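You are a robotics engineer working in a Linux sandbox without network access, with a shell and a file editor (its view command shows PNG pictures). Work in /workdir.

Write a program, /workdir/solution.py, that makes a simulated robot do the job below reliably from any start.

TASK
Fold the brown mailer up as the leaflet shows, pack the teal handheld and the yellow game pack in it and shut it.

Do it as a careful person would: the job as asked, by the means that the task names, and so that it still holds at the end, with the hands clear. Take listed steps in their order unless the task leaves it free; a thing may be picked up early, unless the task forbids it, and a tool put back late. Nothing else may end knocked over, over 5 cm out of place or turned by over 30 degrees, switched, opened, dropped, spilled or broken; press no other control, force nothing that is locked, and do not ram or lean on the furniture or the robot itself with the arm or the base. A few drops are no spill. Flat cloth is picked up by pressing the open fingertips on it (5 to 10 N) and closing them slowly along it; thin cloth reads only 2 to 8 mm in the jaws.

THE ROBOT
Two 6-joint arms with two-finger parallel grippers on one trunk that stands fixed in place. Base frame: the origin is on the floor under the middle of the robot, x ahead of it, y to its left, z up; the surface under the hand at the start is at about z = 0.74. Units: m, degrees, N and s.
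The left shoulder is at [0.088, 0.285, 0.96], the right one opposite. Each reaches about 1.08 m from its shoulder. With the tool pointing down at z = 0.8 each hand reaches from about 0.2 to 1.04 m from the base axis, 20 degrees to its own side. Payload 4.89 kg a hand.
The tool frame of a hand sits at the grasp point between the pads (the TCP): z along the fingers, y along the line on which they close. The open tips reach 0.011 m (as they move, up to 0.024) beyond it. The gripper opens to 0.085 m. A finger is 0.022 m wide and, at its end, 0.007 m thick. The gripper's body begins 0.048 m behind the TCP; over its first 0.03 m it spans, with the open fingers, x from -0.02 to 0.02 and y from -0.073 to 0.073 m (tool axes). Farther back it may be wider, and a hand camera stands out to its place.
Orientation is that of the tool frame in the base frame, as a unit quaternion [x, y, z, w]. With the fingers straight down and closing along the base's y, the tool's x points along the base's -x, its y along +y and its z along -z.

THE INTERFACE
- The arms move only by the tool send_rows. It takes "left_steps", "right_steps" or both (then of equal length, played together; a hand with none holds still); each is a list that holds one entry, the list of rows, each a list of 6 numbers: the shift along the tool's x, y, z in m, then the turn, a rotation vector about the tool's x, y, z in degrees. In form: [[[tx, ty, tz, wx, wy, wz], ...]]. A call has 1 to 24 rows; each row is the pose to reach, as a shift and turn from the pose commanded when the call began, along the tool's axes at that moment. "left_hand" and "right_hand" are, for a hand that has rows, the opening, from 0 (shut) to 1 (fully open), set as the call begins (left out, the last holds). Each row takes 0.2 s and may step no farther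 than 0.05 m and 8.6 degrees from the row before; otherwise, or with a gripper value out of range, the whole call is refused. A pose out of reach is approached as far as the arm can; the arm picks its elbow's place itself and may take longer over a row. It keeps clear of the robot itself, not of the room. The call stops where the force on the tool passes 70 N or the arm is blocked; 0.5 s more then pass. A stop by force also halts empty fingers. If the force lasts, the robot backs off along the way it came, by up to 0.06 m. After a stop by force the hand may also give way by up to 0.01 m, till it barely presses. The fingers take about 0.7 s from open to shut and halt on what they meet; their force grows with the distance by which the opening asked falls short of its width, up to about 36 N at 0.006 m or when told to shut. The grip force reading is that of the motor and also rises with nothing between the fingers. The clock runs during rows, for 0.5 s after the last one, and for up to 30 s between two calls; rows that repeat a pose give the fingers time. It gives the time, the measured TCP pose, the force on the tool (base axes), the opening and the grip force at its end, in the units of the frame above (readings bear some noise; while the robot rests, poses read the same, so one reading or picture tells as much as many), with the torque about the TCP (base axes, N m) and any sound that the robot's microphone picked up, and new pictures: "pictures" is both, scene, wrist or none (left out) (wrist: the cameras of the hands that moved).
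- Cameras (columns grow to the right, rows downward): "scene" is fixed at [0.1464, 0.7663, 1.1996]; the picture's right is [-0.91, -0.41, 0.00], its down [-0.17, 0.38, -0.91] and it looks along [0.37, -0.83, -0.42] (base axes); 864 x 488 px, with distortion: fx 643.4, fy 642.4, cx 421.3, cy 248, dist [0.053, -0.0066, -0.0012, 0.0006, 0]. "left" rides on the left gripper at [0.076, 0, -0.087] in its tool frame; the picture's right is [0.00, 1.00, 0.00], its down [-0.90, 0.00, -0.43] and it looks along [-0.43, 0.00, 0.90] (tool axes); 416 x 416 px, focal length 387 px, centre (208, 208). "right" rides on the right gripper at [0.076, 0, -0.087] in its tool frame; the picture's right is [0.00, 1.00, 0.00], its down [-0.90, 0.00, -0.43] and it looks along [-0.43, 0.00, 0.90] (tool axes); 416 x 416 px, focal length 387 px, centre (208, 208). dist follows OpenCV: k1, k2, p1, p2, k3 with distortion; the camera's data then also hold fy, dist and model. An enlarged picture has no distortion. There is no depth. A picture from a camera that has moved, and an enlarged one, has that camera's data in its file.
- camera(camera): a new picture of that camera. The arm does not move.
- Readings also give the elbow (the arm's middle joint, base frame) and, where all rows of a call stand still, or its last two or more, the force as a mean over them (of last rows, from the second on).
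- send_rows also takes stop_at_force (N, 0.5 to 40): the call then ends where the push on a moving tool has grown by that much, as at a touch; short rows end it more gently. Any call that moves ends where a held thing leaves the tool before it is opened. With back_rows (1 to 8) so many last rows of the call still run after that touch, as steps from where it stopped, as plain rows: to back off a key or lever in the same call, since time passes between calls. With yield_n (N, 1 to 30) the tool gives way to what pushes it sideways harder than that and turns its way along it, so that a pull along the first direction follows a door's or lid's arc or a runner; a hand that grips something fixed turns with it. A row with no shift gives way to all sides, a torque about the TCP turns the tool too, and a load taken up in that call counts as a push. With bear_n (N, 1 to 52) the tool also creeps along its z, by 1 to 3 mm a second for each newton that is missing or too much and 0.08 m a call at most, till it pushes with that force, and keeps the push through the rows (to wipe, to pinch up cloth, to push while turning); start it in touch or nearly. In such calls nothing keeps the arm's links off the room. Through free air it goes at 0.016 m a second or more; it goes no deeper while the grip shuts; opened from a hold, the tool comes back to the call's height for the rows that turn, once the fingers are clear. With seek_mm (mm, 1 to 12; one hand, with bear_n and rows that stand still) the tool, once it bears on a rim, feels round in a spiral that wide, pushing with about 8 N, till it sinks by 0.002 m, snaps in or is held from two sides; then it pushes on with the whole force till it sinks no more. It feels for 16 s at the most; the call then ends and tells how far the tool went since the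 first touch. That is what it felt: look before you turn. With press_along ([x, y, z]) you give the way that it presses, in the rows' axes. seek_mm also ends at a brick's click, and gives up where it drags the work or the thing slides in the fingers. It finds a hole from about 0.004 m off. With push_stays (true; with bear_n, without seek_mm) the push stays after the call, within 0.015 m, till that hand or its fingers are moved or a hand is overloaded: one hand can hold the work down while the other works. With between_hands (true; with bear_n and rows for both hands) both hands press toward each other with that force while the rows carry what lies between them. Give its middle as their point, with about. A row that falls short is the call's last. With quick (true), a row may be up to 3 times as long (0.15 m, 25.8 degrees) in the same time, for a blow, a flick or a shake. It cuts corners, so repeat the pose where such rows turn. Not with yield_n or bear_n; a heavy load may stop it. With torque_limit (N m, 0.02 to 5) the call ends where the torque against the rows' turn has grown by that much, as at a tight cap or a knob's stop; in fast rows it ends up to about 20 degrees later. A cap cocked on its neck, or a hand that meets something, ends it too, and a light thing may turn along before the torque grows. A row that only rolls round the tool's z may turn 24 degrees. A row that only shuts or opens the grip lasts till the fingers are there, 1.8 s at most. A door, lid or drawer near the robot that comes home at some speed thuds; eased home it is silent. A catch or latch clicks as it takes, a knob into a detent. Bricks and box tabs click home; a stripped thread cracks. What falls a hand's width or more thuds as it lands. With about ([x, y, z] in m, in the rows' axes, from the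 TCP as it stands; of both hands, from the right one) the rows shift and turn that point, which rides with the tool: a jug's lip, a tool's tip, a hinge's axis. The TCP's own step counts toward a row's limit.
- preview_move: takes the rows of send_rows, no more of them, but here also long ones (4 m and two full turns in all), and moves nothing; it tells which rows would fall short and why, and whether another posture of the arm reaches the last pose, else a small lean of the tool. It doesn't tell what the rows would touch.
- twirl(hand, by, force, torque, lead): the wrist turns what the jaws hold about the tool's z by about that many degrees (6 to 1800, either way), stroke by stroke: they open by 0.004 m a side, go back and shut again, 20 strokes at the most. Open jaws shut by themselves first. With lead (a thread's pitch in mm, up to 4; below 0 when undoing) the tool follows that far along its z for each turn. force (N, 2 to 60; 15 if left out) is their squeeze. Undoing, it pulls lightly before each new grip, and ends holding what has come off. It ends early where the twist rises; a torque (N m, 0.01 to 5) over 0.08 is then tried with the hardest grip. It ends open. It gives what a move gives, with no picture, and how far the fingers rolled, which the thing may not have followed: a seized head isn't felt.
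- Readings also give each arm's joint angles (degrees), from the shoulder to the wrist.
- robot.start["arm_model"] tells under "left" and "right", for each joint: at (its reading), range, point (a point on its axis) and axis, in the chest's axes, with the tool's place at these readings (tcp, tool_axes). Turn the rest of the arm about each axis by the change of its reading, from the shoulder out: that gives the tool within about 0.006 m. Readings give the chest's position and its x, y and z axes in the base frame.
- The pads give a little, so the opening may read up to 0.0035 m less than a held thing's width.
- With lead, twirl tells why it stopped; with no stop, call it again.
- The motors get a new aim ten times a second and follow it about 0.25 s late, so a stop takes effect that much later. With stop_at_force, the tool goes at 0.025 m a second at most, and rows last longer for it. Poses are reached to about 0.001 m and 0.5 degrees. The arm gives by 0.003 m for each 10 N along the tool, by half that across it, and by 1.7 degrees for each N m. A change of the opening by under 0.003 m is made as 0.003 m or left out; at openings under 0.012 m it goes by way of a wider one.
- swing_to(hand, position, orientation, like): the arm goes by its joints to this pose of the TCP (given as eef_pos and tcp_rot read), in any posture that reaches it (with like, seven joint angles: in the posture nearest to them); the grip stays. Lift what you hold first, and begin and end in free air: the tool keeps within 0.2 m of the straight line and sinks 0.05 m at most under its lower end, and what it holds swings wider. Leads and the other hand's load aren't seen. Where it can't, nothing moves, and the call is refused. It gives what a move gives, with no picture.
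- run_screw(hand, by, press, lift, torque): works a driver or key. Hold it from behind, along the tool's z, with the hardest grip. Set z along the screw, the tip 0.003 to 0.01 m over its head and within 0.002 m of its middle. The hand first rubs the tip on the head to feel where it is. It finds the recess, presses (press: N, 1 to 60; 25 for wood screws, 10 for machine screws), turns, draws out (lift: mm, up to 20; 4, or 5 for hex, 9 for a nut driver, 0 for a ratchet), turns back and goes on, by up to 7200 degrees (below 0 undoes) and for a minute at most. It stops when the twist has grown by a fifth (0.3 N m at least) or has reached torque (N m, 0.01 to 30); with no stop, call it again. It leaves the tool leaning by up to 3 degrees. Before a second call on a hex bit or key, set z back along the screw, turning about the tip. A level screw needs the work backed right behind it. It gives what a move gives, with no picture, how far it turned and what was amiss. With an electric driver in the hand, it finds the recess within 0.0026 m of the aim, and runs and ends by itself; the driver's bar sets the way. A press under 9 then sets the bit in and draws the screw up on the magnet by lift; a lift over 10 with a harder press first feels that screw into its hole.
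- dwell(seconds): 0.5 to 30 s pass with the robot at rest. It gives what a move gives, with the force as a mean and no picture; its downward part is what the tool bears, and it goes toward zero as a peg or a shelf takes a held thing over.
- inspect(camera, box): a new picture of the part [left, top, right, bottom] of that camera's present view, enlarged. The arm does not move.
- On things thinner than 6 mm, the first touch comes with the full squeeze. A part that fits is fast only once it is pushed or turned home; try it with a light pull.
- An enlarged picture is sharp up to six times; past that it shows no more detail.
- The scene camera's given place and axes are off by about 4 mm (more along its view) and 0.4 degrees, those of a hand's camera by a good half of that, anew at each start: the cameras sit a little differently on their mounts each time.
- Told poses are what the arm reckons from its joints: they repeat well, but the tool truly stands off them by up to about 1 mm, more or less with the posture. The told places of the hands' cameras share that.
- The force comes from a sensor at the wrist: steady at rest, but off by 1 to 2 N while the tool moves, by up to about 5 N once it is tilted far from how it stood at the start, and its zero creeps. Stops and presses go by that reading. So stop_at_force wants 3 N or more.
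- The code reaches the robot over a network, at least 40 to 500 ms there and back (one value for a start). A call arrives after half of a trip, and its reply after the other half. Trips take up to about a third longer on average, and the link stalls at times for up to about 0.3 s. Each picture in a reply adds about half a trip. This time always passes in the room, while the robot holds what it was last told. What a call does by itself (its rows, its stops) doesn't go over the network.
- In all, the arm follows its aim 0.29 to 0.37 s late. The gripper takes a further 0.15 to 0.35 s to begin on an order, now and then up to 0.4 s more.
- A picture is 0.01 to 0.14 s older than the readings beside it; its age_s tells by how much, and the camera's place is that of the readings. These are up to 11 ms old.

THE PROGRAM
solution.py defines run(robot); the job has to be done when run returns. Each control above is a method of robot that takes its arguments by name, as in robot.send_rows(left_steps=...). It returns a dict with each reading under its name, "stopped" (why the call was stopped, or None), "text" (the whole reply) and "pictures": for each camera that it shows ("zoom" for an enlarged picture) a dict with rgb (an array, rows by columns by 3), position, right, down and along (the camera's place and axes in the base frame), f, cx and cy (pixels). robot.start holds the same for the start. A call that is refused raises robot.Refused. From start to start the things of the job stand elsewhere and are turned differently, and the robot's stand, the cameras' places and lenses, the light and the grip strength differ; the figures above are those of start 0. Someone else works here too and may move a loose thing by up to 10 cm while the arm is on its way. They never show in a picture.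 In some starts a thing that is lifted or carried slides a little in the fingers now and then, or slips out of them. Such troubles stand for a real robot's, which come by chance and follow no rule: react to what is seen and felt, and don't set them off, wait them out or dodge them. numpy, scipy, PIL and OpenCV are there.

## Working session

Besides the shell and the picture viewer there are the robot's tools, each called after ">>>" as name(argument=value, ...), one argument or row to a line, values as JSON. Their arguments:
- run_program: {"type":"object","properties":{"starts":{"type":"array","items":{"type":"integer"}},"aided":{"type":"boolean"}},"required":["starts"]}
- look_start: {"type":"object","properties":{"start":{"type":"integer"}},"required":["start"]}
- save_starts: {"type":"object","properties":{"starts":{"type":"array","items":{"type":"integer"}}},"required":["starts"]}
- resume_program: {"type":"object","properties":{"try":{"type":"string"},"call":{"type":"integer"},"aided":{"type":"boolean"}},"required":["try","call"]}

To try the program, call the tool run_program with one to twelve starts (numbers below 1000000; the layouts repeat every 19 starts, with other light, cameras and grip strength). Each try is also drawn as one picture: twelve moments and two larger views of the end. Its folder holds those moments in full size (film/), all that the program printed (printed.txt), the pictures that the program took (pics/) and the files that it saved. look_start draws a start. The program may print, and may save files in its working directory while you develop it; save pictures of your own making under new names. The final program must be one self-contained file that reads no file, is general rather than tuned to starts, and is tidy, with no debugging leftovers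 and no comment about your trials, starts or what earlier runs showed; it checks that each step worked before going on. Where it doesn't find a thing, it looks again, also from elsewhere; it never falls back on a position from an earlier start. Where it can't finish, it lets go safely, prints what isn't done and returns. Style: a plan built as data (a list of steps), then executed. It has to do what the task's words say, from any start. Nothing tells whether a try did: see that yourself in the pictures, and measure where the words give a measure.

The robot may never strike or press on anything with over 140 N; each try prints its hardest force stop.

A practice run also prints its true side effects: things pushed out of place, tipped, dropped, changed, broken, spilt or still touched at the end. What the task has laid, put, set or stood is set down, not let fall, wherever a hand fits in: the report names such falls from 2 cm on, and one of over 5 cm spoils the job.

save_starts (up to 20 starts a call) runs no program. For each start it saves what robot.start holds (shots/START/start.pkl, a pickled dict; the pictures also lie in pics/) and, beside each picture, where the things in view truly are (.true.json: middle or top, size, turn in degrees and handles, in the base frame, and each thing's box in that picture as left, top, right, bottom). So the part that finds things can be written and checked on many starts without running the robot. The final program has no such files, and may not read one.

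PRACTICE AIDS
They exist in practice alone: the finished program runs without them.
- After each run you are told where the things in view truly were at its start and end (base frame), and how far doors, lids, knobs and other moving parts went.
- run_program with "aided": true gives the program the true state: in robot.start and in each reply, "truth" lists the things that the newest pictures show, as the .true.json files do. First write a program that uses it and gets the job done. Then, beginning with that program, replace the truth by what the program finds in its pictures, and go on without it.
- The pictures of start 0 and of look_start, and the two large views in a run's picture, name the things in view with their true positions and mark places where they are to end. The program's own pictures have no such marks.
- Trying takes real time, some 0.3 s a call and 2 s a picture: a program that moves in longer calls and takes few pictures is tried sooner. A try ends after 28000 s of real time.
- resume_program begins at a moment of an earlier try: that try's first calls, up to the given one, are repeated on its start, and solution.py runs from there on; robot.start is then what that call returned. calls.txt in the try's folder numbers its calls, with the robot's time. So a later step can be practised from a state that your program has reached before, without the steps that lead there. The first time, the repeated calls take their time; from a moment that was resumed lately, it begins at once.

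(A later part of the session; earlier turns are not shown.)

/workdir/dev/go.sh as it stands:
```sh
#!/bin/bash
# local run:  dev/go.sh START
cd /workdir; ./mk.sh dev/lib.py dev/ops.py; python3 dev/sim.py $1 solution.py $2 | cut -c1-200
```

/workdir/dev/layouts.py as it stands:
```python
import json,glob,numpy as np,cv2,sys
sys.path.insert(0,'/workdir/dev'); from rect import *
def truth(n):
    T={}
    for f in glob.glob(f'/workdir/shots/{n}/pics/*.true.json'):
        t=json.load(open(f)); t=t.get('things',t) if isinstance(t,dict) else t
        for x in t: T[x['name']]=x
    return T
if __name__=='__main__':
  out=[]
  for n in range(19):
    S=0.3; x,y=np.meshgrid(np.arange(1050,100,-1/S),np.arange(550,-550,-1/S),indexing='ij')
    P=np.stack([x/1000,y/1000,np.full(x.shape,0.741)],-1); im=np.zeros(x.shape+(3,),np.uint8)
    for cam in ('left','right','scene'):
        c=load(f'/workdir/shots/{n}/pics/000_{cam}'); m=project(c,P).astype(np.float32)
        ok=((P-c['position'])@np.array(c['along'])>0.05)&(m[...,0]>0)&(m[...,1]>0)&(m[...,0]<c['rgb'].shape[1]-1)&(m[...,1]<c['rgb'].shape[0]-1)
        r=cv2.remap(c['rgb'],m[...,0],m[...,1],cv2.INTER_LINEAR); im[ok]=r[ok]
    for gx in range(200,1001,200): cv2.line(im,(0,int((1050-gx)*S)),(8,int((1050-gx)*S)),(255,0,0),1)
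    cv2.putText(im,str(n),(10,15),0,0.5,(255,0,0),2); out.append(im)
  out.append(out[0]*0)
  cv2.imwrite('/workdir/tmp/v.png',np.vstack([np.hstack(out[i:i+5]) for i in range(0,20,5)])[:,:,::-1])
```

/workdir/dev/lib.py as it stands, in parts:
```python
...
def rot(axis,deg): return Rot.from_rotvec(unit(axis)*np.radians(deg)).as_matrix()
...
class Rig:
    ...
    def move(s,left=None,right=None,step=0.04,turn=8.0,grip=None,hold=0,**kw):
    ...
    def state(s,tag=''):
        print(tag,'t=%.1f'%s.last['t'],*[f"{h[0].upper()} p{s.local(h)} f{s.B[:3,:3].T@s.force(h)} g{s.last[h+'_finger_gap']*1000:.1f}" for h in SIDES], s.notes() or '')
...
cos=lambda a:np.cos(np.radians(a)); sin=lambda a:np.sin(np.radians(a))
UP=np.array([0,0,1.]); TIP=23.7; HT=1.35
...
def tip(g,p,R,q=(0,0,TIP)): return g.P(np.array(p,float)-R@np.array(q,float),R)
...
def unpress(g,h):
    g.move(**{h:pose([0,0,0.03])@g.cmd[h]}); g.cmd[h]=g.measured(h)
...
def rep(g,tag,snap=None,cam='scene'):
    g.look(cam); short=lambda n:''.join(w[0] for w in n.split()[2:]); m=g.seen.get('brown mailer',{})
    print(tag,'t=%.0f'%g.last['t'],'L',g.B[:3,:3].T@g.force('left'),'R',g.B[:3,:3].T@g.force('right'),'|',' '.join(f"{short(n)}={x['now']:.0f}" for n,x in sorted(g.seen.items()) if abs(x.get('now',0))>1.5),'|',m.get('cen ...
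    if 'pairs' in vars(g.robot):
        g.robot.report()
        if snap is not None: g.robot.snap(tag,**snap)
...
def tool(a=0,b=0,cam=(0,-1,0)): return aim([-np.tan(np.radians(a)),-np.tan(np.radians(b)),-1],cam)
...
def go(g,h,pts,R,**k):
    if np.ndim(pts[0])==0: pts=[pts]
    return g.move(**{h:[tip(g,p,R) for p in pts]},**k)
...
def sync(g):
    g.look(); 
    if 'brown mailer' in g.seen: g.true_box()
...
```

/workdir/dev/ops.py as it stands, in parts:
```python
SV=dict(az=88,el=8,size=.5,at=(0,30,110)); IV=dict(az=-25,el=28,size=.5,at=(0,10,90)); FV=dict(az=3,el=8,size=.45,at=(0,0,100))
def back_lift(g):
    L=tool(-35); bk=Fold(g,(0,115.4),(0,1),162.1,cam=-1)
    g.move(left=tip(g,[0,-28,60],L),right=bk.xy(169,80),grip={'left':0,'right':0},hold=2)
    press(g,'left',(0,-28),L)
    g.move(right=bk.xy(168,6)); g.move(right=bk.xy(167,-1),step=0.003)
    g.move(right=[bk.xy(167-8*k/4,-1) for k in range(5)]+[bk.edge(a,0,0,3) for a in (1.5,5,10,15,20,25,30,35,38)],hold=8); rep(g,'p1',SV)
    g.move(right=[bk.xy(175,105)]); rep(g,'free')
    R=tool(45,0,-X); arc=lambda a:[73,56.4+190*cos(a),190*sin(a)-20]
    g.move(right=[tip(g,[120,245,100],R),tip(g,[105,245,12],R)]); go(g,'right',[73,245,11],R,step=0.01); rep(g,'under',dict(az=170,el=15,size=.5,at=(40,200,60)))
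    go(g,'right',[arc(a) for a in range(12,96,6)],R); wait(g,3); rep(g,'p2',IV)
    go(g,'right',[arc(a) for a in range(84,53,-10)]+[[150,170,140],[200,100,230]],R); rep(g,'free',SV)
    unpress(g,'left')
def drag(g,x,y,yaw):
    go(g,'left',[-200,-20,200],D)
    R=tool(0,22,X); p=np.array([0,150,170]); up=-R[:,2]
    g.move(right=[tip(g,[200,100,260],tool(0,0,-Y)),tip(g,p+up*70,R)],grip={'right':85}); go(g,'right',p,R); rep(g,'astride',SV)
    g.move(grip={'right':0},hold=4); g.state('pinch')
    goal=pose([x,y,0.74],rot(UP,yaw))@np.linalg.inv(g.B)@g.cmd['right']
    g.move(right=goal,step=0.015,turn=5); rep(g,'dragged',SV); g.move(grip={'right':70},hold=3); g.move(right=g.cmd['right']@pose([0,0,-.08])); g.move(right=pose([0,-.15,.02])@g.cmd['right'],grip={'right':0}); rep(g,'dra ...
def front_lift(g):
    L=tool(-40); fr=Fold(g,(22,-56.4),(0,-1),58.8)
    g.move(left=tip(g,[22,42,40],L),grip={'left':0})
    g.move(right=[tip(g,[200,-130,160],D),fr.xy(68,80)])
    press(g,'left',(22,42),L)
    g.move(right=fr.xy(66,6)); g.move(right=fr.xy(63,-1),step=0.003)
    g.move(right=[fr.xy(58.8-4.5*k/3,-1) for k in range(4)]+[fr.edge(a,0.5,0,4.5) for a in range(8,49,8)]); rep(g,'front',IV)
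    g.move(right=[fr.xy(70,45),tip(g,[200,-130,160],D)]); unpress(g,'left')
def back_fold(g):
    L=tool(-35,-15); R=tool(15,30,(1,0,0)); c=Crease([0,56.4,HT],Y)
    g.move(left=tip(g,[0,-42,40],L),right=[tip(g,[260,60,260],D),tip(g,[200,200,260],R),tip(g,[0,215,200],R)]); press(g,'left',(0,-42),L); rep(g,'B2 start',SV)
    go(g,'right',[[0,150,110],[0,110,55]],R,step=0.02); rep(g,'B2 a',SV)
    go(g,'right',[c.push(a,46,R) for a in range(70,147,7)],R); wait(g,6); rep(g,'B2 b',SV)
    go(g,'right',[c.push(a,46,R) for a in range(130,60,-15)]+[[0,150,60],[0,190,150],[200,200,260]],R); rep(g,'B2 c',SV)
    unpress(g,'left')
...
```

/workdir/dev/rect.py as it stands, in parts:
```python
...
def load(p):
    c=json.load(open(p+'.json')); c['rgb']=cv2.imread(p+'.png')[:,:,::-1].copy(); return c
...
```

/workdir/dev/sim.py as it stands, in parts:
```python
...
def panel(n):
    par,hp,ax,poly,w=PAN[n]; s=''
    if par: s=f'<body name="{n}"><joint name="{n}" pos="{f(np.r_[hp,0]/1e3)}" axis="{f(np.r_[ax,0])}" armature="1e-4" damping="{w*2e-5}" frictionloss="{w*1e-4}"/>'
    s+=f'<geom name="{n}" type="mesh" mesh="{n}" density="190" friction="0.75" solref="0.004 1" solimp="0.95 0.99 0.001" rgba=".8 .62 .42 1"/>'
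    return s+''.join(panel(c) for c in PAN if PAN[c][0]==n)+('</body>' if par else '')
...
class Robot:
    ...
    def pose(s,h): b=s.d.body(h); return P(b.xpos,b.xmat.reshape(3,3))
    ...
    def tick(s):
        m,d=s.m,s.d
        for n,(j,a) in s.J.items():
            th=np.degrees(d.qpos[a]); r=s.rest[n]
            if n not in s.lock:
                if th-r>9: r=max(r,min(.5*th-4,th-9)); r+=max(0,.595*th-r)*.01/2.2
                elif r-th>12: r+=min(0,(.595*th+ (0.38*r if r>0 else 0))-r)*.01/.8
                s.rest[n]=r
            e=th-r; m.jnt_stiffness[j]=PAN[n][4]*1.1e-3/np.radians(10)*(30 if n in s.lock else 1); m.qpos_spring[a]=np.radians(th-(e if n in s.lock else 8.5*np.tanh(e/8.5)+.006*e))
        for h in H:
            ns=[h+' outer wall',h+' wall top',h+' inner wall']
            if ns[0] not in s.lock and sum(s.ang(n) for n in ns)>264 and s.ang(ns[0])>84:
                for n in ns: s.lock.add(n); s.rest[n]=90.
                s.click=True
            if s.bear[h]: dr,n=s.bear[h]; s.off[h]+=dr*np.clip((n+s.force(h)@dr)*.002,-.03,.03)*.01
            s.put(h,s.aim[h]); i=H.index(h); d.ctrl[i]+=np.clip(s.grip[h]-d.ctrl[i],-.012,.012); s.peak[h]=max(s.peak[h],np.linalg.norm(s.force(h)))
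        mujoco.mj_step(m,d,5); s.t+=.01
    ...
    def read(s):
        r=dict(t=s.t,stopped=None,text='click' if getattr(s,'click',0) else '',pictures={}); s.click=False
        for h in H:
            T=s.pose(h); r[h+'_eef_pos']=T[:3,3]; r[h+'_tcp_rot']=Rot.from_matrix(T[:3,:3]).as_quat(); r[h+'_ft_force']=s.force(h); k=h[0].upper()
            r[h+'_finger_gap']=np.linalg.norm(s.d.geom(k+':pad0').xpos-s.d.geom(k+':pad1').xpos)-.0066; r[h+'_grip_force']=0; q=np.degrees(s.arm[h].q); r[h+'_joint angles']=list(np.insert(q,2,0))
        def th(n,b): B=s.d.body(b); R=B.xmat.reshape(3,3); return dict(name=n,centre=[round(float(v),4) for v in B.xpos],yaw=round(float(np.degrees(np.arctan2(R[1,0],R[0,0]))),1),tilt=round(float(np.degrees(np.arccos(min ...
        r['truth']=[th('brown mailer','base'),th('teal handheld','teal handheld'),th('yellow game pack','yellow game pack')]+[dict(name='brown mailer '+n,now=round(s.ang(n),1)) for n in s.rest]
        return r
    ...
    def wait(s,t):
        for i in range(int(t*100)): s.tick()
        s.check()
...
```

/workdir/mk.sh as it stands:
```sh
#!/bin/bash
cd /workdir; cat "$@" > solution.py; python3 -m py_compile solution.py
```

>>> run_program(
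  starts=[4],
  aided=true,
)

```text
start 4: the program ran to its end; ended at 122 s after 62 calls; force stops 0; side effects: none; picture: runs/019_start4/film.png
truly, at the start (base frame, m): brown mailer middle [0.49, 0.09, 0.741], turned -96.0 degrees; teal handheld middle [0.609, -0.185, 0.749], turned 32.0 degrees; brown mailer inside top [0.494, 0.09, 0.743], turned -96.0 degrees; yellow game pack middle [0.657, 0.272, 0.748], turned -140.0 degrees; yellow cloth middle [0.69, -0.363, 0.756], its own corners [[0.665, -0.295, 0.741], [0.614, -0.378, 0.741], [0.744, -0.483, 0.741], [0.784, -0.305, 0.741]], 34% lying open; brown mailer right lid wing middle [0.649, -0.034, 0.741], turned to 0.0 degrees (shut 90.0, open 0.0); brown mailer right back ear middle [0.561, -0.036, 0.741], turned to 0.0 degrees (shut 90.0, open 0.0); brown mailer right inner wall middle [0.469, -0.1, 0.741], turned to 0.0 degrees (shut 90.0, open 0.0); mailer leaflet middle [0.927, -0.043, 0.873], turned -97.0 degrees; brown mailer right wall top middle [0.473, -0.068, 0.741], turned to 0.0 degrees (shut 90.0, open 0.0); brown mailer left inner wall middle [0.51, 0.279, 0.741], turned to 0.0 degrees (shut 90.0, open 0.0); brown mailer right outer wall middle [0.476, -0.035, 0.741], turned to -0.0 degrees (shut 90.0, open 0.0); brown mailer left wall top middle [0.507, 0.247, 0.741], turned to 0.0 degrees (shut 90.0, open 0.0); brown mailer left back ear middle [0.586, 0.198, 0.741], turned to 0.0 degrees (shut 90.0, open 0.0); brown mailer left lid wing middle [0.671, 0.177, 0.741], turned to 0.0 degrees (shut 90.0, open 0.0); brown mailer left outer wall middle [0.503, 0.215, 0.741], turned to -0.0 degrees (shut 90.0, open 0.0)
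truly, at the end (base frame, m): brown mailer middle [0.491, 0.09, 0.742], turned -96.0 degrees; teal handheld middle [0.609, -0.185, 0.749], turned 32.0 degrees; brown mailer inside top [0.495, 0.09, 0.743], turned -96.0 degrees; yellow game pack middle [0.657, 0.272, 0.748], turned -140.0 degrees; brown mailer front wall middle [0.432, 0.096, 0.771], turned to 82.9 degrees (shut 90.0, open 0.0); brown mailer back wall middle [0.576, 0.081, 0.746], turned to 10.0 degrees (shut 90.0, open 0.0); brown mailer right outer wall middle [0.478, -0.035, 0.742], turned to 0.0 degrees (shut 90.0, open 0.0); brown mailer left outer wall middle [0.505, 0.215, 0.742], turned to 0.0 degrees (shut 90.0, open 0.0); brown mailer right front ear middle [0.419, -0.02, 0.77], turned to -0.6 degrees (shut 90.0, open 0.0); brown mailer right back ear middle [0.563, -0.036, 0.746], turned to 0.2 degrees (shut 90.0, open 0.0); brown mailer left front ear middle [0.444, 0.213, 0.77], turned to -0.6 degrees (shut 90.0, open 0.0); brown mailer left back ear middle [0.587, 0.198, 0.746], turned to 0.2 degrees (shut 90.0, open 0.0); brown mailer lid middle [0.655, 0.073, 0.775], turned to 16.0 degrees (shut 90.0, open 0.0); brown mailer right wall top middle [0.474, -0.067, 0.742], turned to -0.0 degrees (shut 90.0, open 0.0); brown mailer left wall top middle [0.508, 0.247, 0.742], turned to -0.0 degrees (shut 90.0, open 0.0); brown mailer right lid wing middle [0.644, -0.033, 0.776], turned to -0.0 degrees (shut 90.0, open 0.0)
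truly, parts that move: brown mailer right lid wing turns from 90 (shut) to 0 (open) degrees: 0 at the start, 0 to 0 on the way, -0 at the end; brown mailer right back ear turns from 90 (shut) to 0 (open) degrees: 0 at the start, 0 to 0.2 on the way, 0.2 at the end; brown mailer right inner wall turns from 90 (shut) to 0 (open) degrees: 0 at the start, 0 to 0 on the way, -0 at the end; brown mailer right wall top turns from 90 (shut) to 0 (open) degrees: 0 at the start, 0 to 0 on the way, -0 at the end; brown mailer left inner wall turns from 90 (shut) to 0 (open) degrees: 0 at the start, 0 to 0 on the way, -0 at the end; brown mailer right outer wall turns from 90 (shut) to 0 (open) degrees: -0 at the start, -0 to 0.1 on the way, 0 at the end; brown mailer left wall top turns from 90 (shut) to 0 (open) degrees: 0 at the start, 0 to 0 on the way, -0 at the end; brown mailer left back ear turns from 90 (shut) to 0 (open) degrees: 0 at the start, 0 to 0.2 on the way, 0.2 at the end
p1 t=15 L [ 1.2 -7.5 39.9] R [-0.1  6.7  3.1] | l=34 tf=9 | [0.49, 0.09, 0.741] -96.0 0
free t=16 L [ 0.2 -7.8 40.6] R [ 0.2  0.3 -0.4] |  | [0.49, 0.09, 0.741] -96.0 0
under t=22 L [ 1.4 -7.4 39.9] R [ 2.  -0.7 -0.8] | l=14 | [0.49, 0.09, 0.741] -96.0 0
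p2 t=29 L [ 1.1 -6.2 39.7] R [1.  1.  0.6] | bw=74 l=30 | [0.49, 0.09, 0.741] -96.0 0
free t=32 L [ 1.1 -6.6 40. ] R [ 0.7 -0.7 -0.4] | bw=35 l=14 | [0.49, 0.09, 0.741] -96.0 0
astride t=44 L [ 0.9  0.5 -0.6] R [ 2.   1.  -0.5] | bw=35 l=14 | [0.49, 0.09, 0.741] -96.0 0
pinch t=46.5 L p[-199.8  -19.5  224.5] f[ 0.8  0.4 -0.6] g0.0 R p[  0.9 158.6 191.3] f[ 2.7  0.9 -1. ] g0.0 
dragged t=48 L [ 0.7  0.6 -0.6] R [2.5 1.  0.2] | bw=35 l=14 | [0.49, 0.09, 0.741] -96.0 0
drag t=53 L [ 0.3  0.1 -0.1] R [ 2.1  0.8 -0.1] | bw=35 l=14 | [0.49, 0.09, 0.741] -96.0 0
front t=68 L [ 0.2 -6.5 39.2] R [  2.3 -13.8   6.2] | bw=35 fw=45 l=14 | [0.49, 0.09, 0.741] -96.0 0
B2 start t=81 L [ 1.6 -5.2 40.4] R [ 2.7  0.5 -1.3] | bw=35 fw=17 l=14 | [0.49, 0.09, 0.741] -96.0 0
B2 a t=84 L [ 1.6 -5.1 40.4] R [ 3.   1.  -0.6] | bw=10 fw=17 l=20 tf=55 | [0.49, 0.09, 0.741] -96.0 0
B2 b t=94 L [ 1.3 -4.4 40.4] R [ 2.7  0.7 -0.3] | bw=10 fw=17 l=20 | [0.491, 0.09, 0.741] -96.0 0
B2 c t=98 L [ 0.2 -4.2 40. ] R [ 3.5  0.5 -0.7] | bw=10 fw=17 | [0.491, 0.09, 0.741] -96.0 0
F2 t=118 L [ 0.2 -5.8 40. ] R [ 0.3 -8.2  4.8] | bw=10 fw=142 lfe=-14 l=16 rfe=-14 tf=43 | [0.491, 0.09, 0.741] -96.0 0
F2 free t=121 L [-0.7 -6.  40.4] R [-0.8 -2.7  0.2] | bw=10 fw=83 l=16 | [0.491, 0.09, 0.741] -96.0 0
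```

View /workdir/start0/pics/000_scene.png

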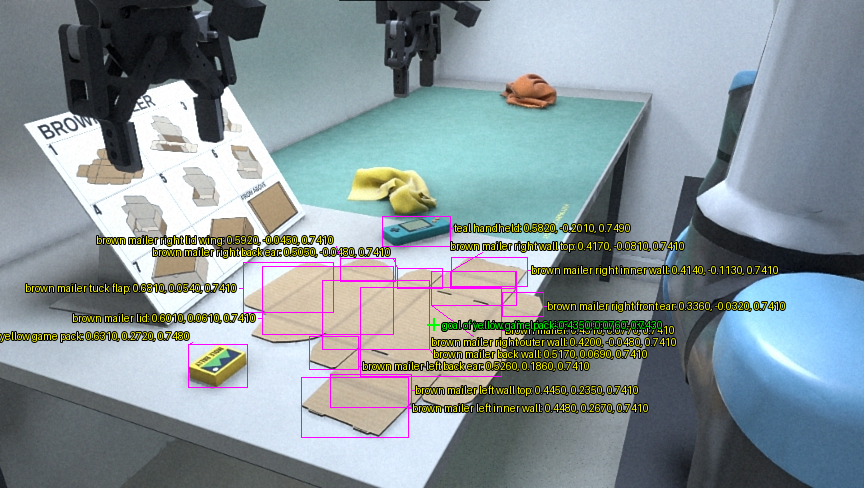

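View /workdir/runs/019_start4/film.png

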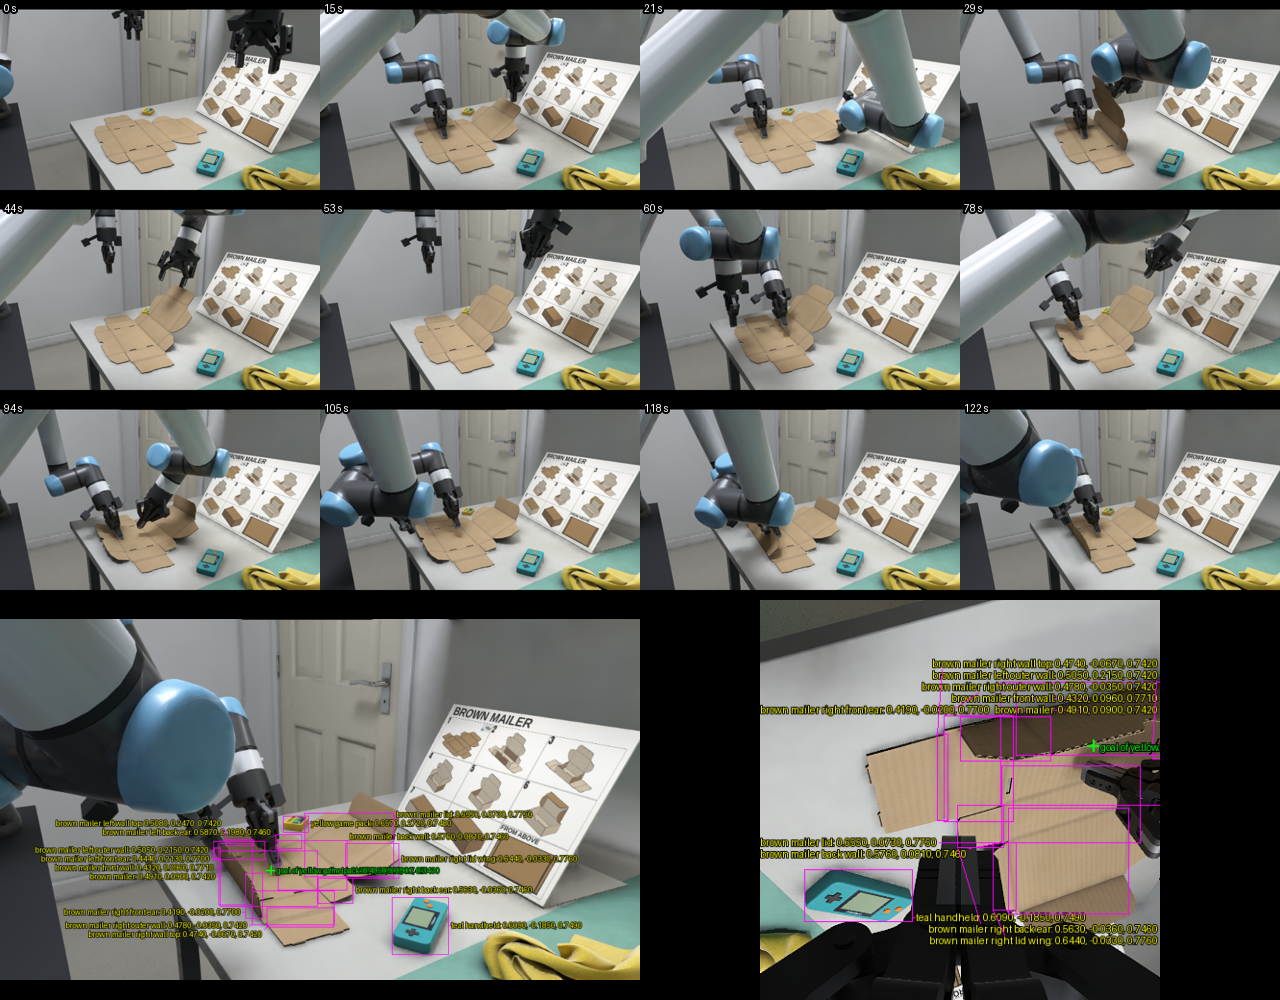

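```bash
cd /workdir && cat runs/019_start4/calls.txt | cut -c1-150 | head -70; ls runs/019_start4/pics | head -50
```

```text
1 3.5 s send_rows
2 4.6 s send_rows
3 6.3 s send_rows
4 7.5 s send_rows
5 9.7 s send_rows
6 14.8 s send_rows
7 14.9 s camera
8 16.0 s send_rows
9 16.1 s camera
10 20.0 s send_rows
11 21.5 s send_rows
12 21.5 s camera
13 25.1 s send_rows
14 28.6 s dwell
15 28.7 s camera
16 32.3 s send_rows
17 32.3 s camera
18 33.3 s send_rows
19 35.4 s send_rows
20 41.8 s send_rows
21 42.7 s send_rows
22 43.8 s send_rows
23 43.8 s camera
24 46.5 s send_rows
25 47.8 s send_rows
26 47.9 s camera
27 50.2 s send_rows
28 51.3 s send_rows
29 53.4 s send_rows
30 53.5 s camera
31 53.6 s camera
32 55.7 s send_rows
33 60.0 s send_rows
34 60.9 s send_rows
35 62.5 s send_rows
36 64.6 s send_rows
37 65.8 s send_rows
38 68.5 s send_rows
39 68.6 s camera
40 70.7 s send_rows
41 71.6 s send_rows
42 78.0 s send_rows
43 78.9 s send_rows
44 80.6 s send_rows
45 80.7 s camera
46 84.3 s send_rows
47 84.4 s camera
48 87.3 s send_rows
49 93.8 s dwell
50 93.9 s camera
51 97.8 s send_rows
52 97.9 s camera
53 98.8 s send_rows
54 104.6 s send_rows
55 105.5 s send_rows
56 107.2 s send_rows
57 111.3 s send_rows
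58 117.8 s dwell
59 117.9 s camera
60 121.0 s send_rows
61 121.0 s camera
62 122.0 s send_rows
000_left.json
000_left.png
000_right.json
000_right.png
000_scene.json
000_scene.png
009_scene.json
009_scene.png
011_scene.json
011_scene.png
015_scene.json
015_scene.png
019_scene.json
019_scene.png
021_scene.json
021_scene.png
028_scene.json
028_scene.png
031_scene.json
031_scene.png
036_scene.json
036_scene.png
037_scene.json
037_scene.png
047_scene.json
047_scene.png
054_scene.json
054_scene.png
056_scene.json
056_scene.png
060_scene.json
060_scene.png
062_scene.json
062_scene.png
072_scene.json
072_scene.png
074_scene.json
074_scene.png
```

```bash
cd /workdir && python3 - <<'E'
import re
s=open('dev/sim.py').read()
s=s.replace("r+=max(0,.595*th-r)*.01/2.2","r+=max(0,min(.61,.4+.00145*th)*th-r)*.01/2.2").replace("min(.5*th-4,th-9)","min((.39+.001*th)*th-2,th-9)")
s=s.replace('friction="0.75" solref="0.004 1"','friction="0.62" solref="0.006 1"')
open('dev/sim.py','w').write(s)
s=open('dev/ops.py').read()
s=s.replace("for a in range(12,96,6)],R); wait(g,3)","for a in range(12,109,6)],R); wait(g,4)").replace("for a in range(84,53,-10)]+[[150,170,140]","for a in range(100,59,-10)]+[[150,170,140]")
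s=s.replace("R=tool(0,22,X); p=np.array([0,150,170])","R=tool(0,22,X); p=np.array([0,140,148])")
s=s.replace("R=tool(15,30,(1,0,0))","R=tool(15,36,(1,0,0))")
open('dev/ops.py','w').write(s)
E
dev/go.sh 4
```

```text
p1 t=14 L [-2.2 -3.4 43.7] R [-0.   9.9  6.1] | l=36 tf=6 | [0.4893, 0.0886, 0.7412] -95.7 0.1
   touch: L:pad>b=27 R:pad>tf=9 | peak 51 21
free t=15 L [-0.6 -1.9 41.4] R [0. 0. 0.] | l=15 | [0.4896, 0.0886, 0.7412] -95.7 0.1
   touch: L:pad>b=20 | peak 47 12
under t=20 L [-1.  -0.5 42.8] R [ 0.2  0.1 -0.1] | l=16 | [0.4898, 0.0885, 0.7412] -95.6 0.1
   touch: L:pad>b=24 R:back>tf=0 | peak 47 4
p2 t=28 L [  1.3 -20.3  40. ] R [ 9.5 19.1  7.2] | bw=84 fw=2 l=37 tf=2 | [0.487, 0.0878, 0.7423] -98.1 1.3
   near: L:block~lid=-1
   touch: L:pad>b=75 R:back>tf=9 L:block>l=47 R:pad>l=30 | peak 60 36
free t=31 L [-11.2  -1.9  61. ] R [0. 0. 0.] | bw=43 l=16 | [0.4896, 0.0888, 0.741] -97.9 0.1
   touch: L:pad>b=34 R:back>tf=1 | peak 69 22
astride t=41 L [0. 0. 0.] R [0. 0. 0.] | bw=42 l=16 | [0.4896, 0.0888, 0.7414] -97.9 0.0
   touch:  | peak 62 0
pinch t=42.5 L p[-200.   -20.   223.7] f[0. 0. 0.] g-4.3 R p[  0.  148.9 170. ] f[-0.  -0.  -0.2] g2.1 ['']
dragged t=44 L [0. 0. 0.] R [ 0.5 -0.7  0.2] | bw=45 l=19 tf=2 | [0.4649, 0.0449, 0.7425] -90.2 0.8
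   near: R:link~tuck flap=1
   touch: R:pad>tf=24 | peak 0 6
drag t=48 L [0. 0. 0.] R [0. 0. 0.] | bw=42 l=17 | [0.4651, 0.0447, 0.7415] -90.2 0.1
   near: R:link~tuck flap=2
   touch:  | peak 0 1
front t=62 L [-1.3  5.5 43.8] R [ -0.6 -14.1  10.9] | bw=42 fw=48 l=16 | [0.4661, 0.0432, 0.7411] -90.2 0.1
   touch: L:pad>b=26 L:back>b=10 R:pad>fw=11 | peak 50 29
B2 start t=73 L [-1.4  1.3 39.1] R [0. 0. 0.] | bw=43 fw=20 l=16 | [0.4652, 0.0421, 0.7411] -89.9 0.1
   touch: L:back>b=7 L:pad>b=37 | peak 60 18
B2 a t=76 L [-0.2 -0.3 40. ] R [-0.2  1.  -0.3] | bw=57 fw=20 l=24 | [0.4652, 0.0419, 0.7411] -89.9 0.1
   near: R:driver~tuck flap=-0 R:coupler~tuck flap=-0 R:driver~lid=-0 R:coupler~lid=1
   touch: L:pad>b=37 R:coupler>tf=0 R:driver>tf=6 R:driver>l=0 | peak 41 11
B2 b t=85 L [-0.3 -3.8 41. ] R [ 0.2  0.9 12.5] | bw=137 fw=20 lbe=-2 l=-31 rbe=-2 | [0.4649, 0.0419, 0.741] -89.9 0.0
   near: L:block~lid=-0 R:driver~lid=0 R:coupler~lid=1 L:block~left lid wing=2
   touch: L:pad>b=39 R:driver>l=2 R:back>bw=4 R:back>l=1 R:pad>bw=10 L:block>l=2 | peak 43 24
B2 c t=88 L [-0.2 -0.6 40.5] R [0. 0. 0.] | bw=82 fw=20 l=-18 | [0.4653, 0.0419, 0.7411] -89.9 0.1
   near: R:driver~lid=-0 L:block~lid=0 R:coupler~lid=0 R:driver~tuck flap=1 R:coupler~tuck flap=2
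   touch: L:pad>b=38 R:pad>bw=5 L:block>l=0 R:driver>l=1 | peak 41 12
F2 t=108 L [-3.7  1.4 39.4] R [ 0.4 -0.4  7. ] | bw=81 fw=143 lfe=-3 l=-18 rfe=-3 | [0.4654, 0.0407, 0.7411] -89.5 0.0
   near: L:link~front wall=2
   touch: L:pad>b=45 R:back>fw=27 R:pad>fw=18 | peak 74 66
F2 free t=111 L [-7.1  0.8 45. ] R [0. 0. 0.] | bw=82 fw=86 l=-18 | [0.4653, 0.0413, 0.7411] -89.4 0.1
   touch: L:pad>b=84 R:pad>fw=5 | peak 112 11
   touch:  | peak 46 0
t=112
```

```bash
cd /workdir && python3 - <<'E'
s=open('dev/ops.py').read()
a=s.index("    go(g,'right',[arc(a) for a in range(12,109,6)]"); b=s.index("def front_lift")
s=s[:a]+'''    go(g,'right',[arc(a) for a in range(12,91,6)],R); wait(g,3); rep(g,'p2')
    go(g,'right',[arc(a) for a in range(80,49,-10)]+[[150,190,120],[200,130,230]],R); rep(g,'free',SV)
def drag(g,x,y,yaw):
    R=tool(0,30,X); p=np.array([0,190,132]); up=-R[:,2]
    g.move(right=[tip(g,[200,130,260],tool(0,0,-Y)),tip(g,p+up*70,R)],grip={'right':85}); go(g,'right',p,R); rep(g,'astride',SV)
    g.move(grip={'right':0},hold=4); g.state('pinch')
    arc=lambda a,r:tip(g,[0,56.4+r*cos(a),HT+r*sin(a)],tool(0,np.interp(a,[44,90],[30,0]),X))
    g.move(right=[arc(a,np.interp(a,[44,80],[187,188.5])) for a in range(50,101,5)]); wait(g,3); rep(g,'raised',SV)
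    g.move(right=[arc(a,187) for a in range(95,59,-5)]); rep(g,'back'); unpress(g,'left'); go(g,'left',[-200,-20,200],D)
    goal=pose([x,y,0.74],rot(UP,yaw))@np.linalg.inv(g.B)@g.cmd['right']
    g.move(right=goal,step=0.015,turn=5); rep(g,'dragged',SV); g.move(grip={'right':70},hold=3); g.move(right=g.cmd['right']@pose([0,0,-.08])); g.move(right=pose([0,-.15,.02])@g.cmd['right'],grip={'right':0}); rep(g,'drag'); sync(g)
'''+s[b:]
s=s.replace("go(g,'right',[[0,150,110],[0,110,55]],R,step=0.02)","go(g,'right',[[0,170,110],[0,115,48]],R,step=0.02)").replace("tip(g,[200,200,260],R),tip(g,[0,215,200],R)","tip(g,[200,200,260],R),tip(g,[160,215,170],R),tip(g,[0,215,170],R)")
open('dev/ops.py','w').write(s)
E
dev/go.sh 4
```

```text
p1 t=14 L [-2.2 -3.4 43.7] R [-0.   9.9  6.1] | l=36 tf=6 | [0.4893, 0.0886, 0.7412] -95.7 0.1
   touch: L:pad>b=27 R:pad>tf=9 | peak 51 21
free t=15 L [-0.6 -1.9 41.4] R [0. 0. 0.] | l=15 | [0.4896, 0.0886, 0.7412] -95.7 0.1
   touch: L:pad>b=20 | peak 47 12
under t=20 L [-1.  -0.5 42.8] R [ 0.2  0.1 -0.1] | l=16 | [0.4898, 0.0885, 0.7412] -95.6 0.1
   touch: L:pad>b=24 R:back>tf=0 | peak 47 4
p2 t=27 L [-1.4 -0.9 40.4] R [0.5 0.8 0.9] | bw=79 l=24 | [0.4898, 0.0888, 0.7411] -95.3 0.0
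   touch: L:pad>b=24 R:back>tf=3 | peak 51 4
free t=29 L [-2.3 -0.8 40.3] R [0. 0. 0.] | bw=39 l=15 | [0.4899, 0.0891, 0.7412] -95.1 0.0
   touch: L:pad>b=29 R:back>tf=2 | peak 63 3
astride t=36 L [-2.8 -0.9 39.1] R [0. 0. 0.] | bw=39 l=15 | [0.49, 0.0894, 0.7412] -94.4 0.0
   near: right~UNREACHED=-576 R:w3~table=-47 R:fore~teal handheld=-40 R:elbow~table=5 R:upper~table=9
   touch: L:pad>b=26 | peak 66 0
pinch t=37.9 L p[-13.9 -27.9  22.9] f[-2.5  0.2 43.6] g-4.3 R p[  0.2 201.6 152.5] f[1.1 1.  1.5] g1.9 ['']
raised t=44 L [-4.5 -5.4 30.8] R [10.7  2.1 -9.4] | bw=90 l=17 tf=-16 | [0.4898, 0.0908, 0.7412] -94.7 0.2
   near: right~UNREACHED=-750 R:w3~table=-58 R:fore~right inner wall=-49 R:w2~table=-48 R:fore~right outer wall=-44 R:fore~right wall top=-43 L:coupler~R:fore=-41 R:fore~teal handheld=-40 L:link~R:for
   touch: L:pad>b=25 R:pad>tf=43 | peak 57 27
back t=46 L [-5.6 -0.7 41.6] R [2.3 0.8 4.1] | bw=47 l=18 tf=4 | [0.4902, 0.0903, 0.7412] -94.6 0.1
   near: right~UNREACHED=-535 R:w3~table=-33 R:w2~table=-29 R:w~table=-25 R:fore~table=-24 R:fore~teal handheld=-23 R:w3~back wall=-21 R:w2~back wall=-16 R:w3~lid=-12 R:fore~right inner wall=-11
   touch: L:pad>b=23 R:pad>tf=37 | peak 49 23
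dragged t=50 L [0. 0. 0.] R [-0.4  1.3  3.7] | bw=46 l=21 tf=3 | [0.4725, 0.0551, 0.7414] -90.0 0.1
   near: right~UNREACHED=-534 R:fore~teal handheld=-25 R:fore~right inner wall=-21 R:w3~table=3 R:elbow~table=5 R:upper~table=9
   touch: R:pad>tf=23 | peak 42 13
drag t=54 L [0. 0. 0.] R [0. 0. 0.] | bw=46 l=16 tf=-4 | [0.4725, 0.0551, 0.7416] -90.0 0.2
   near: right~UNREACHED=-610 R:fore~teal handheld=-40 R:w3~table=-39 R:fore~right inner wall=-21 R:elbow~table=5 R:upper~table=9 R:cam~R:fore=11
   touch: R:pad>tf=0 | peak 0 7
front t=68 L [-1.9  5.8 46.6] R [ -0.3 -13.9  11.1] | bw=46 fw=48 l=14 tf=-4 | [0.4735, 0.0535, 0.7411] -90.1 0.1
   near: right~UNREACHED=-488 R:w3~table=-55 R:w~leaflet=-26 R:fore~leaflet=-22 R:w2~table=6 R:w2~leaflet=6
   touch: L:pad>b=26 L:back>b=8 R:pad>fw=11 | peak 49 29
B2 start t=80 L [-1.8 -0.3 40.4] R [0. 0. 0.] | bw=46 fw=20 l=15 tf=-4 | [0.4726, 0.0524, 0.7411] -89.8 0.1
   near: right~UNREACHED=-547 R:w3~table=-57 R:w~table=-51 R:fore~table=-50 R:w2~table=-50 R:w2~leaflet=-45 R:w~leaflet=-43 R:fore~teal handheld=-38 R:fore~leaflet=-31 R:elbow~table=5
   touch: L:back>b=4 L:pad>b=37 | peak 67 18
B2 a t=83 L [-0.3 -0.3 40. ] R [-0.3  0.9 -0.4] | bw=56 fw=20 l=21 tf=-3 | [0.4726, 0.0522, 0.7411] -89.7 0.1
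   near: right~UNREACHED=-520 R:w2~table=-50 R:fore~teal handheld=-42 R:w~table=-36 R:fore~table=-35 R:w3~table=-34 R:w~leaflet=-21 R:fore~leaflet=-16 R:coupler~tuck flap=-0 R:driver~tuck flap=-0
   touch: L:pad>b=37 R:coupler>tf=1 R:driver>tf=1 R:driver>l=2 | peak 41 11
B2 b t=91 L [-0.2 -3.7 41.2] R [ 0.2  1.1 11.9] | bw=137 fw=20 lbe=-2 l=-31 rbe=-2 tf=-4 | [0.4723, 0.0522, 0.7411] -89.7 0.1
   near: right~UNREACHED=-398 R:w2~table=-48 R:fore~teal handheld=-40 R:w3~table=-33 R:w~table=-18 R:fore~table=-17 R:fore~right inner wall=-3 R:elbow~right front ear=-0 L:block~lid=-0 R:driver~lid=0
   touch: L:pad>b=39 R:back>bw=4 R:back>l=1 R:pad>bw=10 L:block>l=2 | peak 45 16
B2 c t=95 L [-0.2 -0.6 40.5] R [0. 0. 0.] | bw=82 fw=20 l=-18 tf=-4 | [0.4727, 0.0522, 0.7411] -89.7 0.1
   near: right~UNREACHED=-548 R:w~table=-57 R:fore~table=-56 R:w2~table=-55 R:w3~table=-52 R:w2~leaflet=-45 R:w~leaflet=-43 R:fore~teal handheld=-40 R:fore~leaflet=-36 R:w3~teal handheld=-4
   touch: L:pad>b=38 R:pad>bw=5 R:driver>l=2 | peak 42 12
F2 t=115 L [-3.5  1.4 39.1] R [ 0.4 -0.3  7.2] | bw=81 fw=143 lfe=-3 l=-18 rfe=-4 tf=-4 | [0.4728, 0.0509, 0.7411] -89.4 0.1
   near: right~UNREACHED=-548 R:w2~table=-48 R:w2~leaflet=-45 R:w~leaflet=-42 R:w3~table=-32 R:w~table=-18 R:fore~table=-17 L:link~front wall=2 R:w3~leaflet=12
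   touch: L:pad>b=41 R:back>fw=26 R:pad>fw=19 | peak 68 66
F2 free t=118 L [1.3 1.4 5.4] R [0. 0. 0.] | bw=82 fw=86 l=-18 tf=-4 | [0.4727, 0.0516, 0.7409] -89.3 0.0
   near: right~UNREACHED=-181
   touch: L:pad>b=48 R:pad>fw=3 | peak 72 11
   near: right~UNREACHED=-99
   touch:  | peak 40 0
t=118
```

>>> run_program(
  starts=[4],
  aided=true,
)

```text
start 4: the program crashed; ended at 37 s after 19 calls; force stops 0; side effects: return box is still touched; picture: runs/020_start4/film.png
truly, at the start (base frame, m): brown mailer middle [0.49, 0.09, 0.741], turned -96.0 degrees; teal handheld middle [0.609, -0.185, 0.749], turned 32.0 degrees; brown mailer inside top [0.494, 0.09, 0.743], turned -96.0 degrees; yellow game pack middle [0.657, 0.272, 0.748], turned -140.0 degrees; yellow cloth middle [0.69, -0.363, 0.756], its own corners [[0.665, -0.295, 0.741], [0.614, -0.378, 0.741], [0.744, -0.483, 0.741], [0.784, -0.305, 0.741]], 34% lying open; brown mailer right lid wing middle [0.649, -0.034, 0.741], turned to 0.0 degrees (shut 90.0, open 0.0); brown mailer right back ear middle [0.561, -0.036, 0.741], turned to 0.0 degrees (shut 90.0, open 0.0); brown mailer right inner wall middle [0.469, -0.1, 0.741], turned to 0.0 degrees (shut 90.0, open 0.0); mailer leaflet middle [0.927, -0.043, 0.873], turned -97.0 degrees; brown mailer right wall top middle [0.473, -0.068, 0.741], turned to 0.0 degrees (shut 90.0, open 0.0); brown mailer left inner wall middle [0.51, 0.279, 0.741], turned to 0.0 degrees (shut 90.0, open 0.0); brown mailer right outer wall middle [0.476, -0.035, 0.741], turned to -0.0 degrees (shut 90.0, open 0.0); brown mailer left wall top middle [0.507, 0.247, 0.741], turned to 0.0 degrees (shut 90.0, open 0.0); brown mailer left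 back ear middle [0.586, 0.198, 0.741], turned to 0.0 degrees (shut 90.0, open 0.0); brown mailer left lid wing middle [0.671, 0.177, 0.741], turned to 0.0 degrees (shut 90.0, open 0.0); brown mailer left outer wall middle [0.503, 0.215, 0.741], turned to -0.0 degrees (shut 90.0, open 0.0)
truly, at the end (base frame, m): brown mailer middle [0.49, 0.09, 0.741], turned -96.0 degrees; teal handheld middle [0.609, -0.185, 0.749], turned 32.0 degrees; brown mailer inside top [0.494, 0.09, 0.743], turned -96.0 degrees; yellow game pack middle [0.657, 0.272, 0.748], turned -140.0 degrees; brown mailer front wall middle [0.405, 0.099, 0.742], turned to 0.1 degrees (shut 90.0, open 0.0); brown mailer tuck flap middle [0.679, 0.07, 0.882], turned to 0.8 degrees (shut 90.0, open 0.0); brown mailer back wall middle [0.57, 0.081, 0.759], turned to 36.2 degrees (shut 90.0, open 0.0); brown mailer left outer wall middle [0.503, 0.215, 0.742], turned to 0.0 degrees (shut 90.0, open 0.0); brown mailer left front ear middle [0.418, 0.216, 0.742], turned to 0.0 degrees (shut 90.0, open 0.0); brown mailer right outer wall middle [0.477, -0.035, 0.741], turned to 0.0 degrees (shut 90.0, open 0.0); brown mailer right front ear middle [0.393, -0.018, 0.742], turned to 0.0 degrees (shut 90.0, open 0.0); brown mailer left back ear middle [0.581, 0.198, 0.758], turned to 0.0 degrees (shut 90.0, open 0.0); brown mailer left wall top middle [0.507, 0.247, 0.742], turned to -0.0 degrees (shut 90.0, open 0.0); brown mailer lid middle [0.628, 0.075, 0.819], turned to 14.5 degrees (shut 90.0, open 0.0); brown mailer right back ear middle [0.556, -0.035, 0.758], turned to 0.0 degrees (shut 90.0, open 0.0); brown mailer right wall top middle [0.473, -0.067, 0.742], turned to -0.0 degrees (shut 90.0,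 open 0.0)
truly, parts that move: brown mailer right lid wing turns from 90 (shut) to 0 (open) degrees: 0 at the start, 0 to 0 on the way, -0 at the end; brown mailer right back ear turns from 90 (shut) to 0 (open) degrees: 0 at the start, 0 to 0 on the way, 0 at the end; brown mailer right inner wall turns from 90 (shut) to 0 (open) degrees: 0 at the start, 0 to 0 on the way, 0 at the end; brown mailer right wall top turns from 90 (shut) to 0 (open) degrees: 0 at the start, 0 to 0 on the way, -0 at the end; brown mailer left inner wall turns from 90 (shut) to 0 (open) degrees: 0 at the start, 0 to 0 on the way, -0 at the end; brown mailer right outer wall turns from 90 (shut) to 0 (open) degrees: -0 at the start, -0 to -0 on the way, 0 at the end; brown mailer left wall top turns from 90 (shut) to 0 (open) degrees: 0 at the start, 0 to 0 on the way, -0 at the end; brown mailer left back ear turns from 90 (shut) to 0 (open) degrees: 0 at the start, 0 to 0 on the way, 0 at the end
p1 t=14 L [ 1.1 -8.  39.8] R [-0.1  7.4  3.4] | l=34 tf=9 | [0.49, 0.09, 0.741] -96.0 0
free t=15 L [ 1.6 -7.6 38.9] R [ 0.2 -1.2  0.5] |  | [0.49, 0.09, 0.741] -96.0 0
under t=21 L [ 1.3 -7.2 39.6] R [ 1.9 -1.1  0.3] | l=14 | [0.49, 0.09, 0.741] -96.0 0
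p2 t=29 L [ 1.1 -6.8 39.5] R [ 1.1 -0.4  1.7] | bw=74 l=30 | [0.49, 0.09, 0.741] -96.0 0
free t=32 L [ 1.2 -6.2 39.4] R [ 0.5 -1.6 -0.7] | bw=36 l=14 | [0.49, 0.09, 0.741] -96.0 0
SHORT right (np.float64(0.007352463393166131), np.float64(3.0018792836060015)) ['right hand out of reach, approached as far as the arm can: row 24 (row 24: joint 3 at its end (1 is at the shoulder); short by 0.008 m and 3.0 degrees)']
Traceback (most recent call last):
  File "solution.py", line 190, in run
    g=Rig(robot); g.true_box(); back_lift(g); drag(g,0.47,0.05,-90); front_lift(g); back_fold(g); front_fold(g)
                                              ~~~~^^^^^^^^^^^^^^^^^
  File "solution.py", line 136, in drag
    g.move(right=[tip(g,[200,130,260],tool(0,0,-Y)),tip(g,p+up*70,R)],grip={'right':85}); go(g,'right',p,R); rep(g,'astride',SV)
    ~~~~~~^^^^^^^^^^^^^^^^^^^^^^^^^^^^^^^^^^^^^^^^^^^^^^^^^^^^^^^^^^^^^^^^^^^^^^^^^^^^^^
  File "solution.py", line 57, in move
    r=s.robot.send_rows(**args); s.note(r)
Refused: row 1 steps farther than a row can; nothing moved
```

```bash
cd /workdir && python3 - <<'E'
import pickle,numpy as np
np.set_printoptions(precision=3,suppress=True,linewidth=200)
for n in (0,4):
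  st=pickle.load(open(f'shots/{n}/start.pkl','rb'))
  for h in ('right',):
    a=st['arm_model'][h]
    for k,v in a.items(): print(h,k,np.array(v).tolist())
  print(st['chest position'],st['chest axes'])
import sys; sys.path.insert(0,'dev')
from layouts import truth
from scipy.spatial.transform import Rotation as R
for n in range(19):
    T=truth(n); m=T['brown mailer']; c=np.array(m['centre']); Z=R.from_euler('z',m['yaw'],degrees=True).as_matrix()
    loc=lambda k:(Z.T@(np.array(T[k]['centre'])-c))[:2].round(3)*1000 if k in T else None
    print(n,c[:2],m['yaw'],'hh',T['teal handheld']['centre'][:2],loc('teal handheld'),T['teal handheld']['yaw'],'pk',T['yellow game pack']['centre'][:2],loc('yellow game pack'),'lf',T.get('mailer leaflet',{}).get('centre',[0,0])[:2],T.get('mailer leaflet',{}).get('yaw'))
E
```

```text
right at [18.01, 10.89, 0.0, 95.76, 106.65, 90.01, 17.99]
right range [[-170.0, 170.0], [-95.0, 112.0], [0.0, 0.0], [2.0, 164.0], [-66.0, 273.0], [-170.0, 170.0], [-175.0, 175.0]]
right point [[0.06, -0.42, 0.0], [0.0173, -0.2888, 0.0], [0.0173, -0.2888, 0.0], [0.1342, -0.3885, 0.4173], [0.4914, -0.2724, 0.305], [0.4521, -0.1516, 0.305], [0.5472, -0.1207, 0.205]]
right axis [[0.0, 0.0, 1.0], [-0.3092, 0.951, 0.0], [0.0, 0.0, 0.0], [-0.3092, 0.951, 0.0], [0.3092, -0.951, 0.0], [-0.951, -0.3092, 0.0002], [-0.0001, -0.0002, -1.0]]
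right slides [False, False, False, False, False, False, False]
right tcp [0.5472, -0.1208, 0.0629]
right tool_axes [[-1.0, -0.0003, 0.0001], [-0.0003, 1.0, -0.0002], [-0.0001, -0.0002, -1.0]]
[0.0, 0.0001, 0.96] [[1.0, 0.0, 0.0], [0.0, 1.0, 0.0], [0.0, 0.0, 1.0]]
right at [3.31, 18.1, 0.0, 85.14, 103.25, 89.99, 3.3]
right range [[-170.0, 170.0], [-95.0, 112.0], [0.0, 0.0], [2.0, 164.0], [-66.0, 273.0], [-170.0, 170.0], [-175.0, 175.0]]
right point [[0.06, -0.42, 0.0], [0.052, -0.2822, 0.0], [0.052, -0.2822, 0.0], [0.1914, -0.4054, 0.404], [0.5724, -0.3833, 0.3142], [0.5651, -0.2565, 0.3142], [0.6649, -0.2507, 0.2142]]
right axis [[0.0, 0.0, 1.0], [-0.0578, 0.9983, 0.0], [0.0, 0.0, 0.0], [-0.0578, 0.9983, 0.0], [0.0578, -0.9983, 0.0], [-0.9983, -0.0578, -0.0002], [0.0002, 0.0002, -1.0]]
right slides [False, False, False, False, False, False, False]
right tcp [0.6649, -0.2507, 0.0722]
right tool_axes [[-1.0, -0.0002, -0.0002], [-0.0002, 1.0, 0.0002], [0.0002, 0.0002, -1.0]]
[-0.0, 0.0002, 0.9601] [[1.0, 0.0004, 0.0], [-0.0004, 1.0, 0.0], [0.0, 0.0, 1.0]]
0 [0.431 0.077] -95.0 hh [0.582, -0.201] [264. 175.] -124.0 pk [0.631, 0.272] [-212.  182.] lf [0, 0] None
1 [ 0.389 -0.003] -91.0 hh [0.534, -0.268] [262. 150.] 2.0 pk [0.528, 0.221] [-226.  135.] lf [0.825, -0.025] -92.0
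2 [ 0.509 -0.121] 131.0 hh [0.65, -0.34] [-258.   37.] 50.0 pk [0.494, 0.152] [ 216. -168.] lf [0, 0] None
3 [0.399 0.02 ] -106.0 hh [0.588, -0.244] [202. 254.] -22.0 pk [0.699, 0.081] [-141.  272.] lf [0.913, 0.073] -85.0
4 [0.49 0.09] -96.0 hh [0.609, -0.185] [261. 147.] 32.0 pk [0.657, 0.272] [-198.  147.] lf [0.927, -0.043] -97.0
5 [0.368 0.016] -101.0 hh [0.352, -0.268] [282.  38.] -179.0 pk [0.556, 0.242] [-258.  141.] lf [0.777, -0.074] -81.0
6 [0.384 0.05 ] -71.0 hh [0.58, -0.196] [296. 105.] -48.0 pk [0.572, 0.311] [-186.  263.] lf [0.807, 0.114] -82.0
7 [0.386 0.003] -97.0 hh [0.615, -0.2] [174. 252.] 21.0 pk [0.522, 0.257] [-269.  104.] lf [0, 0] None
8 [ 0.336 -0.041] -54.0 hh [0.535, -0.207] [251.  63.] -121.0 pk [0.552, 0.238] [-99. 339.] lf [0.808, -0.04] -105.0
9 [0.318 0.065] -70.0 hh [0.526, -0.209] [329. 102.] -174.0 pk [0.491, 0.326] [-186.  252.] lf [0.8, 0.05] -98.0
10 [0.481 0.012] -78.0 hh [0.656, -0.191] [235. 129.] -31.0 pk [0.567, 0.295] [-259.  143.] lf [0, 0] None
11 [ 0.475 -0.056] -106.0 hh [0.457, -0.325] [264.  57.] -146.0 pk [0.687, 0.175] [-280.  140.] lf [0, 0] None
12 [0.448 0.027] -62.0 hh [0.571, -0.239] [293. -16.] -87.0 pk [0.455, 0.257] [-200.  114.] lf [0.825, -0.044] -103.0
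13 [0.354 0.04 ] -101.0 hh [0.58, -0.167] [160. 261.] -17.0 pk [0.541, 0.215] [-207.  150.] lf [0, 0] None
14 [ 0.326 -0.036] -95.0 hh [0.498, -0.307] [255. 195.] -24.0 pk [0.59, 0.147] [-205.  247.] lf [0.778, -0.095] -94.0
15 [ 0.354 -0.089] -82.0 hh [0.531, -0.297] [231. 146.] 35.0 pk [0.556, 0.158] [-216.  234.] lf [0.737, -0.139] -92.0
16 [0.39  0.013] -111.0 hh [0.642, -0.224] [131. 320.] -103.0 pk [0.634, 0.092] [-161.  199.] lf [0.86, -0.022] -109.0
17 [ 0.313 -0.005] -93.0 hh [0.516, -0.277] [261. 217.] 110.0 pk [0.424, 0.194] [-205.  100.] lf [0.715, -0.158] -92.0
18 [ 0.35  -0.087] -87.0 hh [0.605, -0.336] [262. 242.] -22.0 pk [0.676, 0.059] [-129.  333.] lf [0.855, -0.032] -96.0
```

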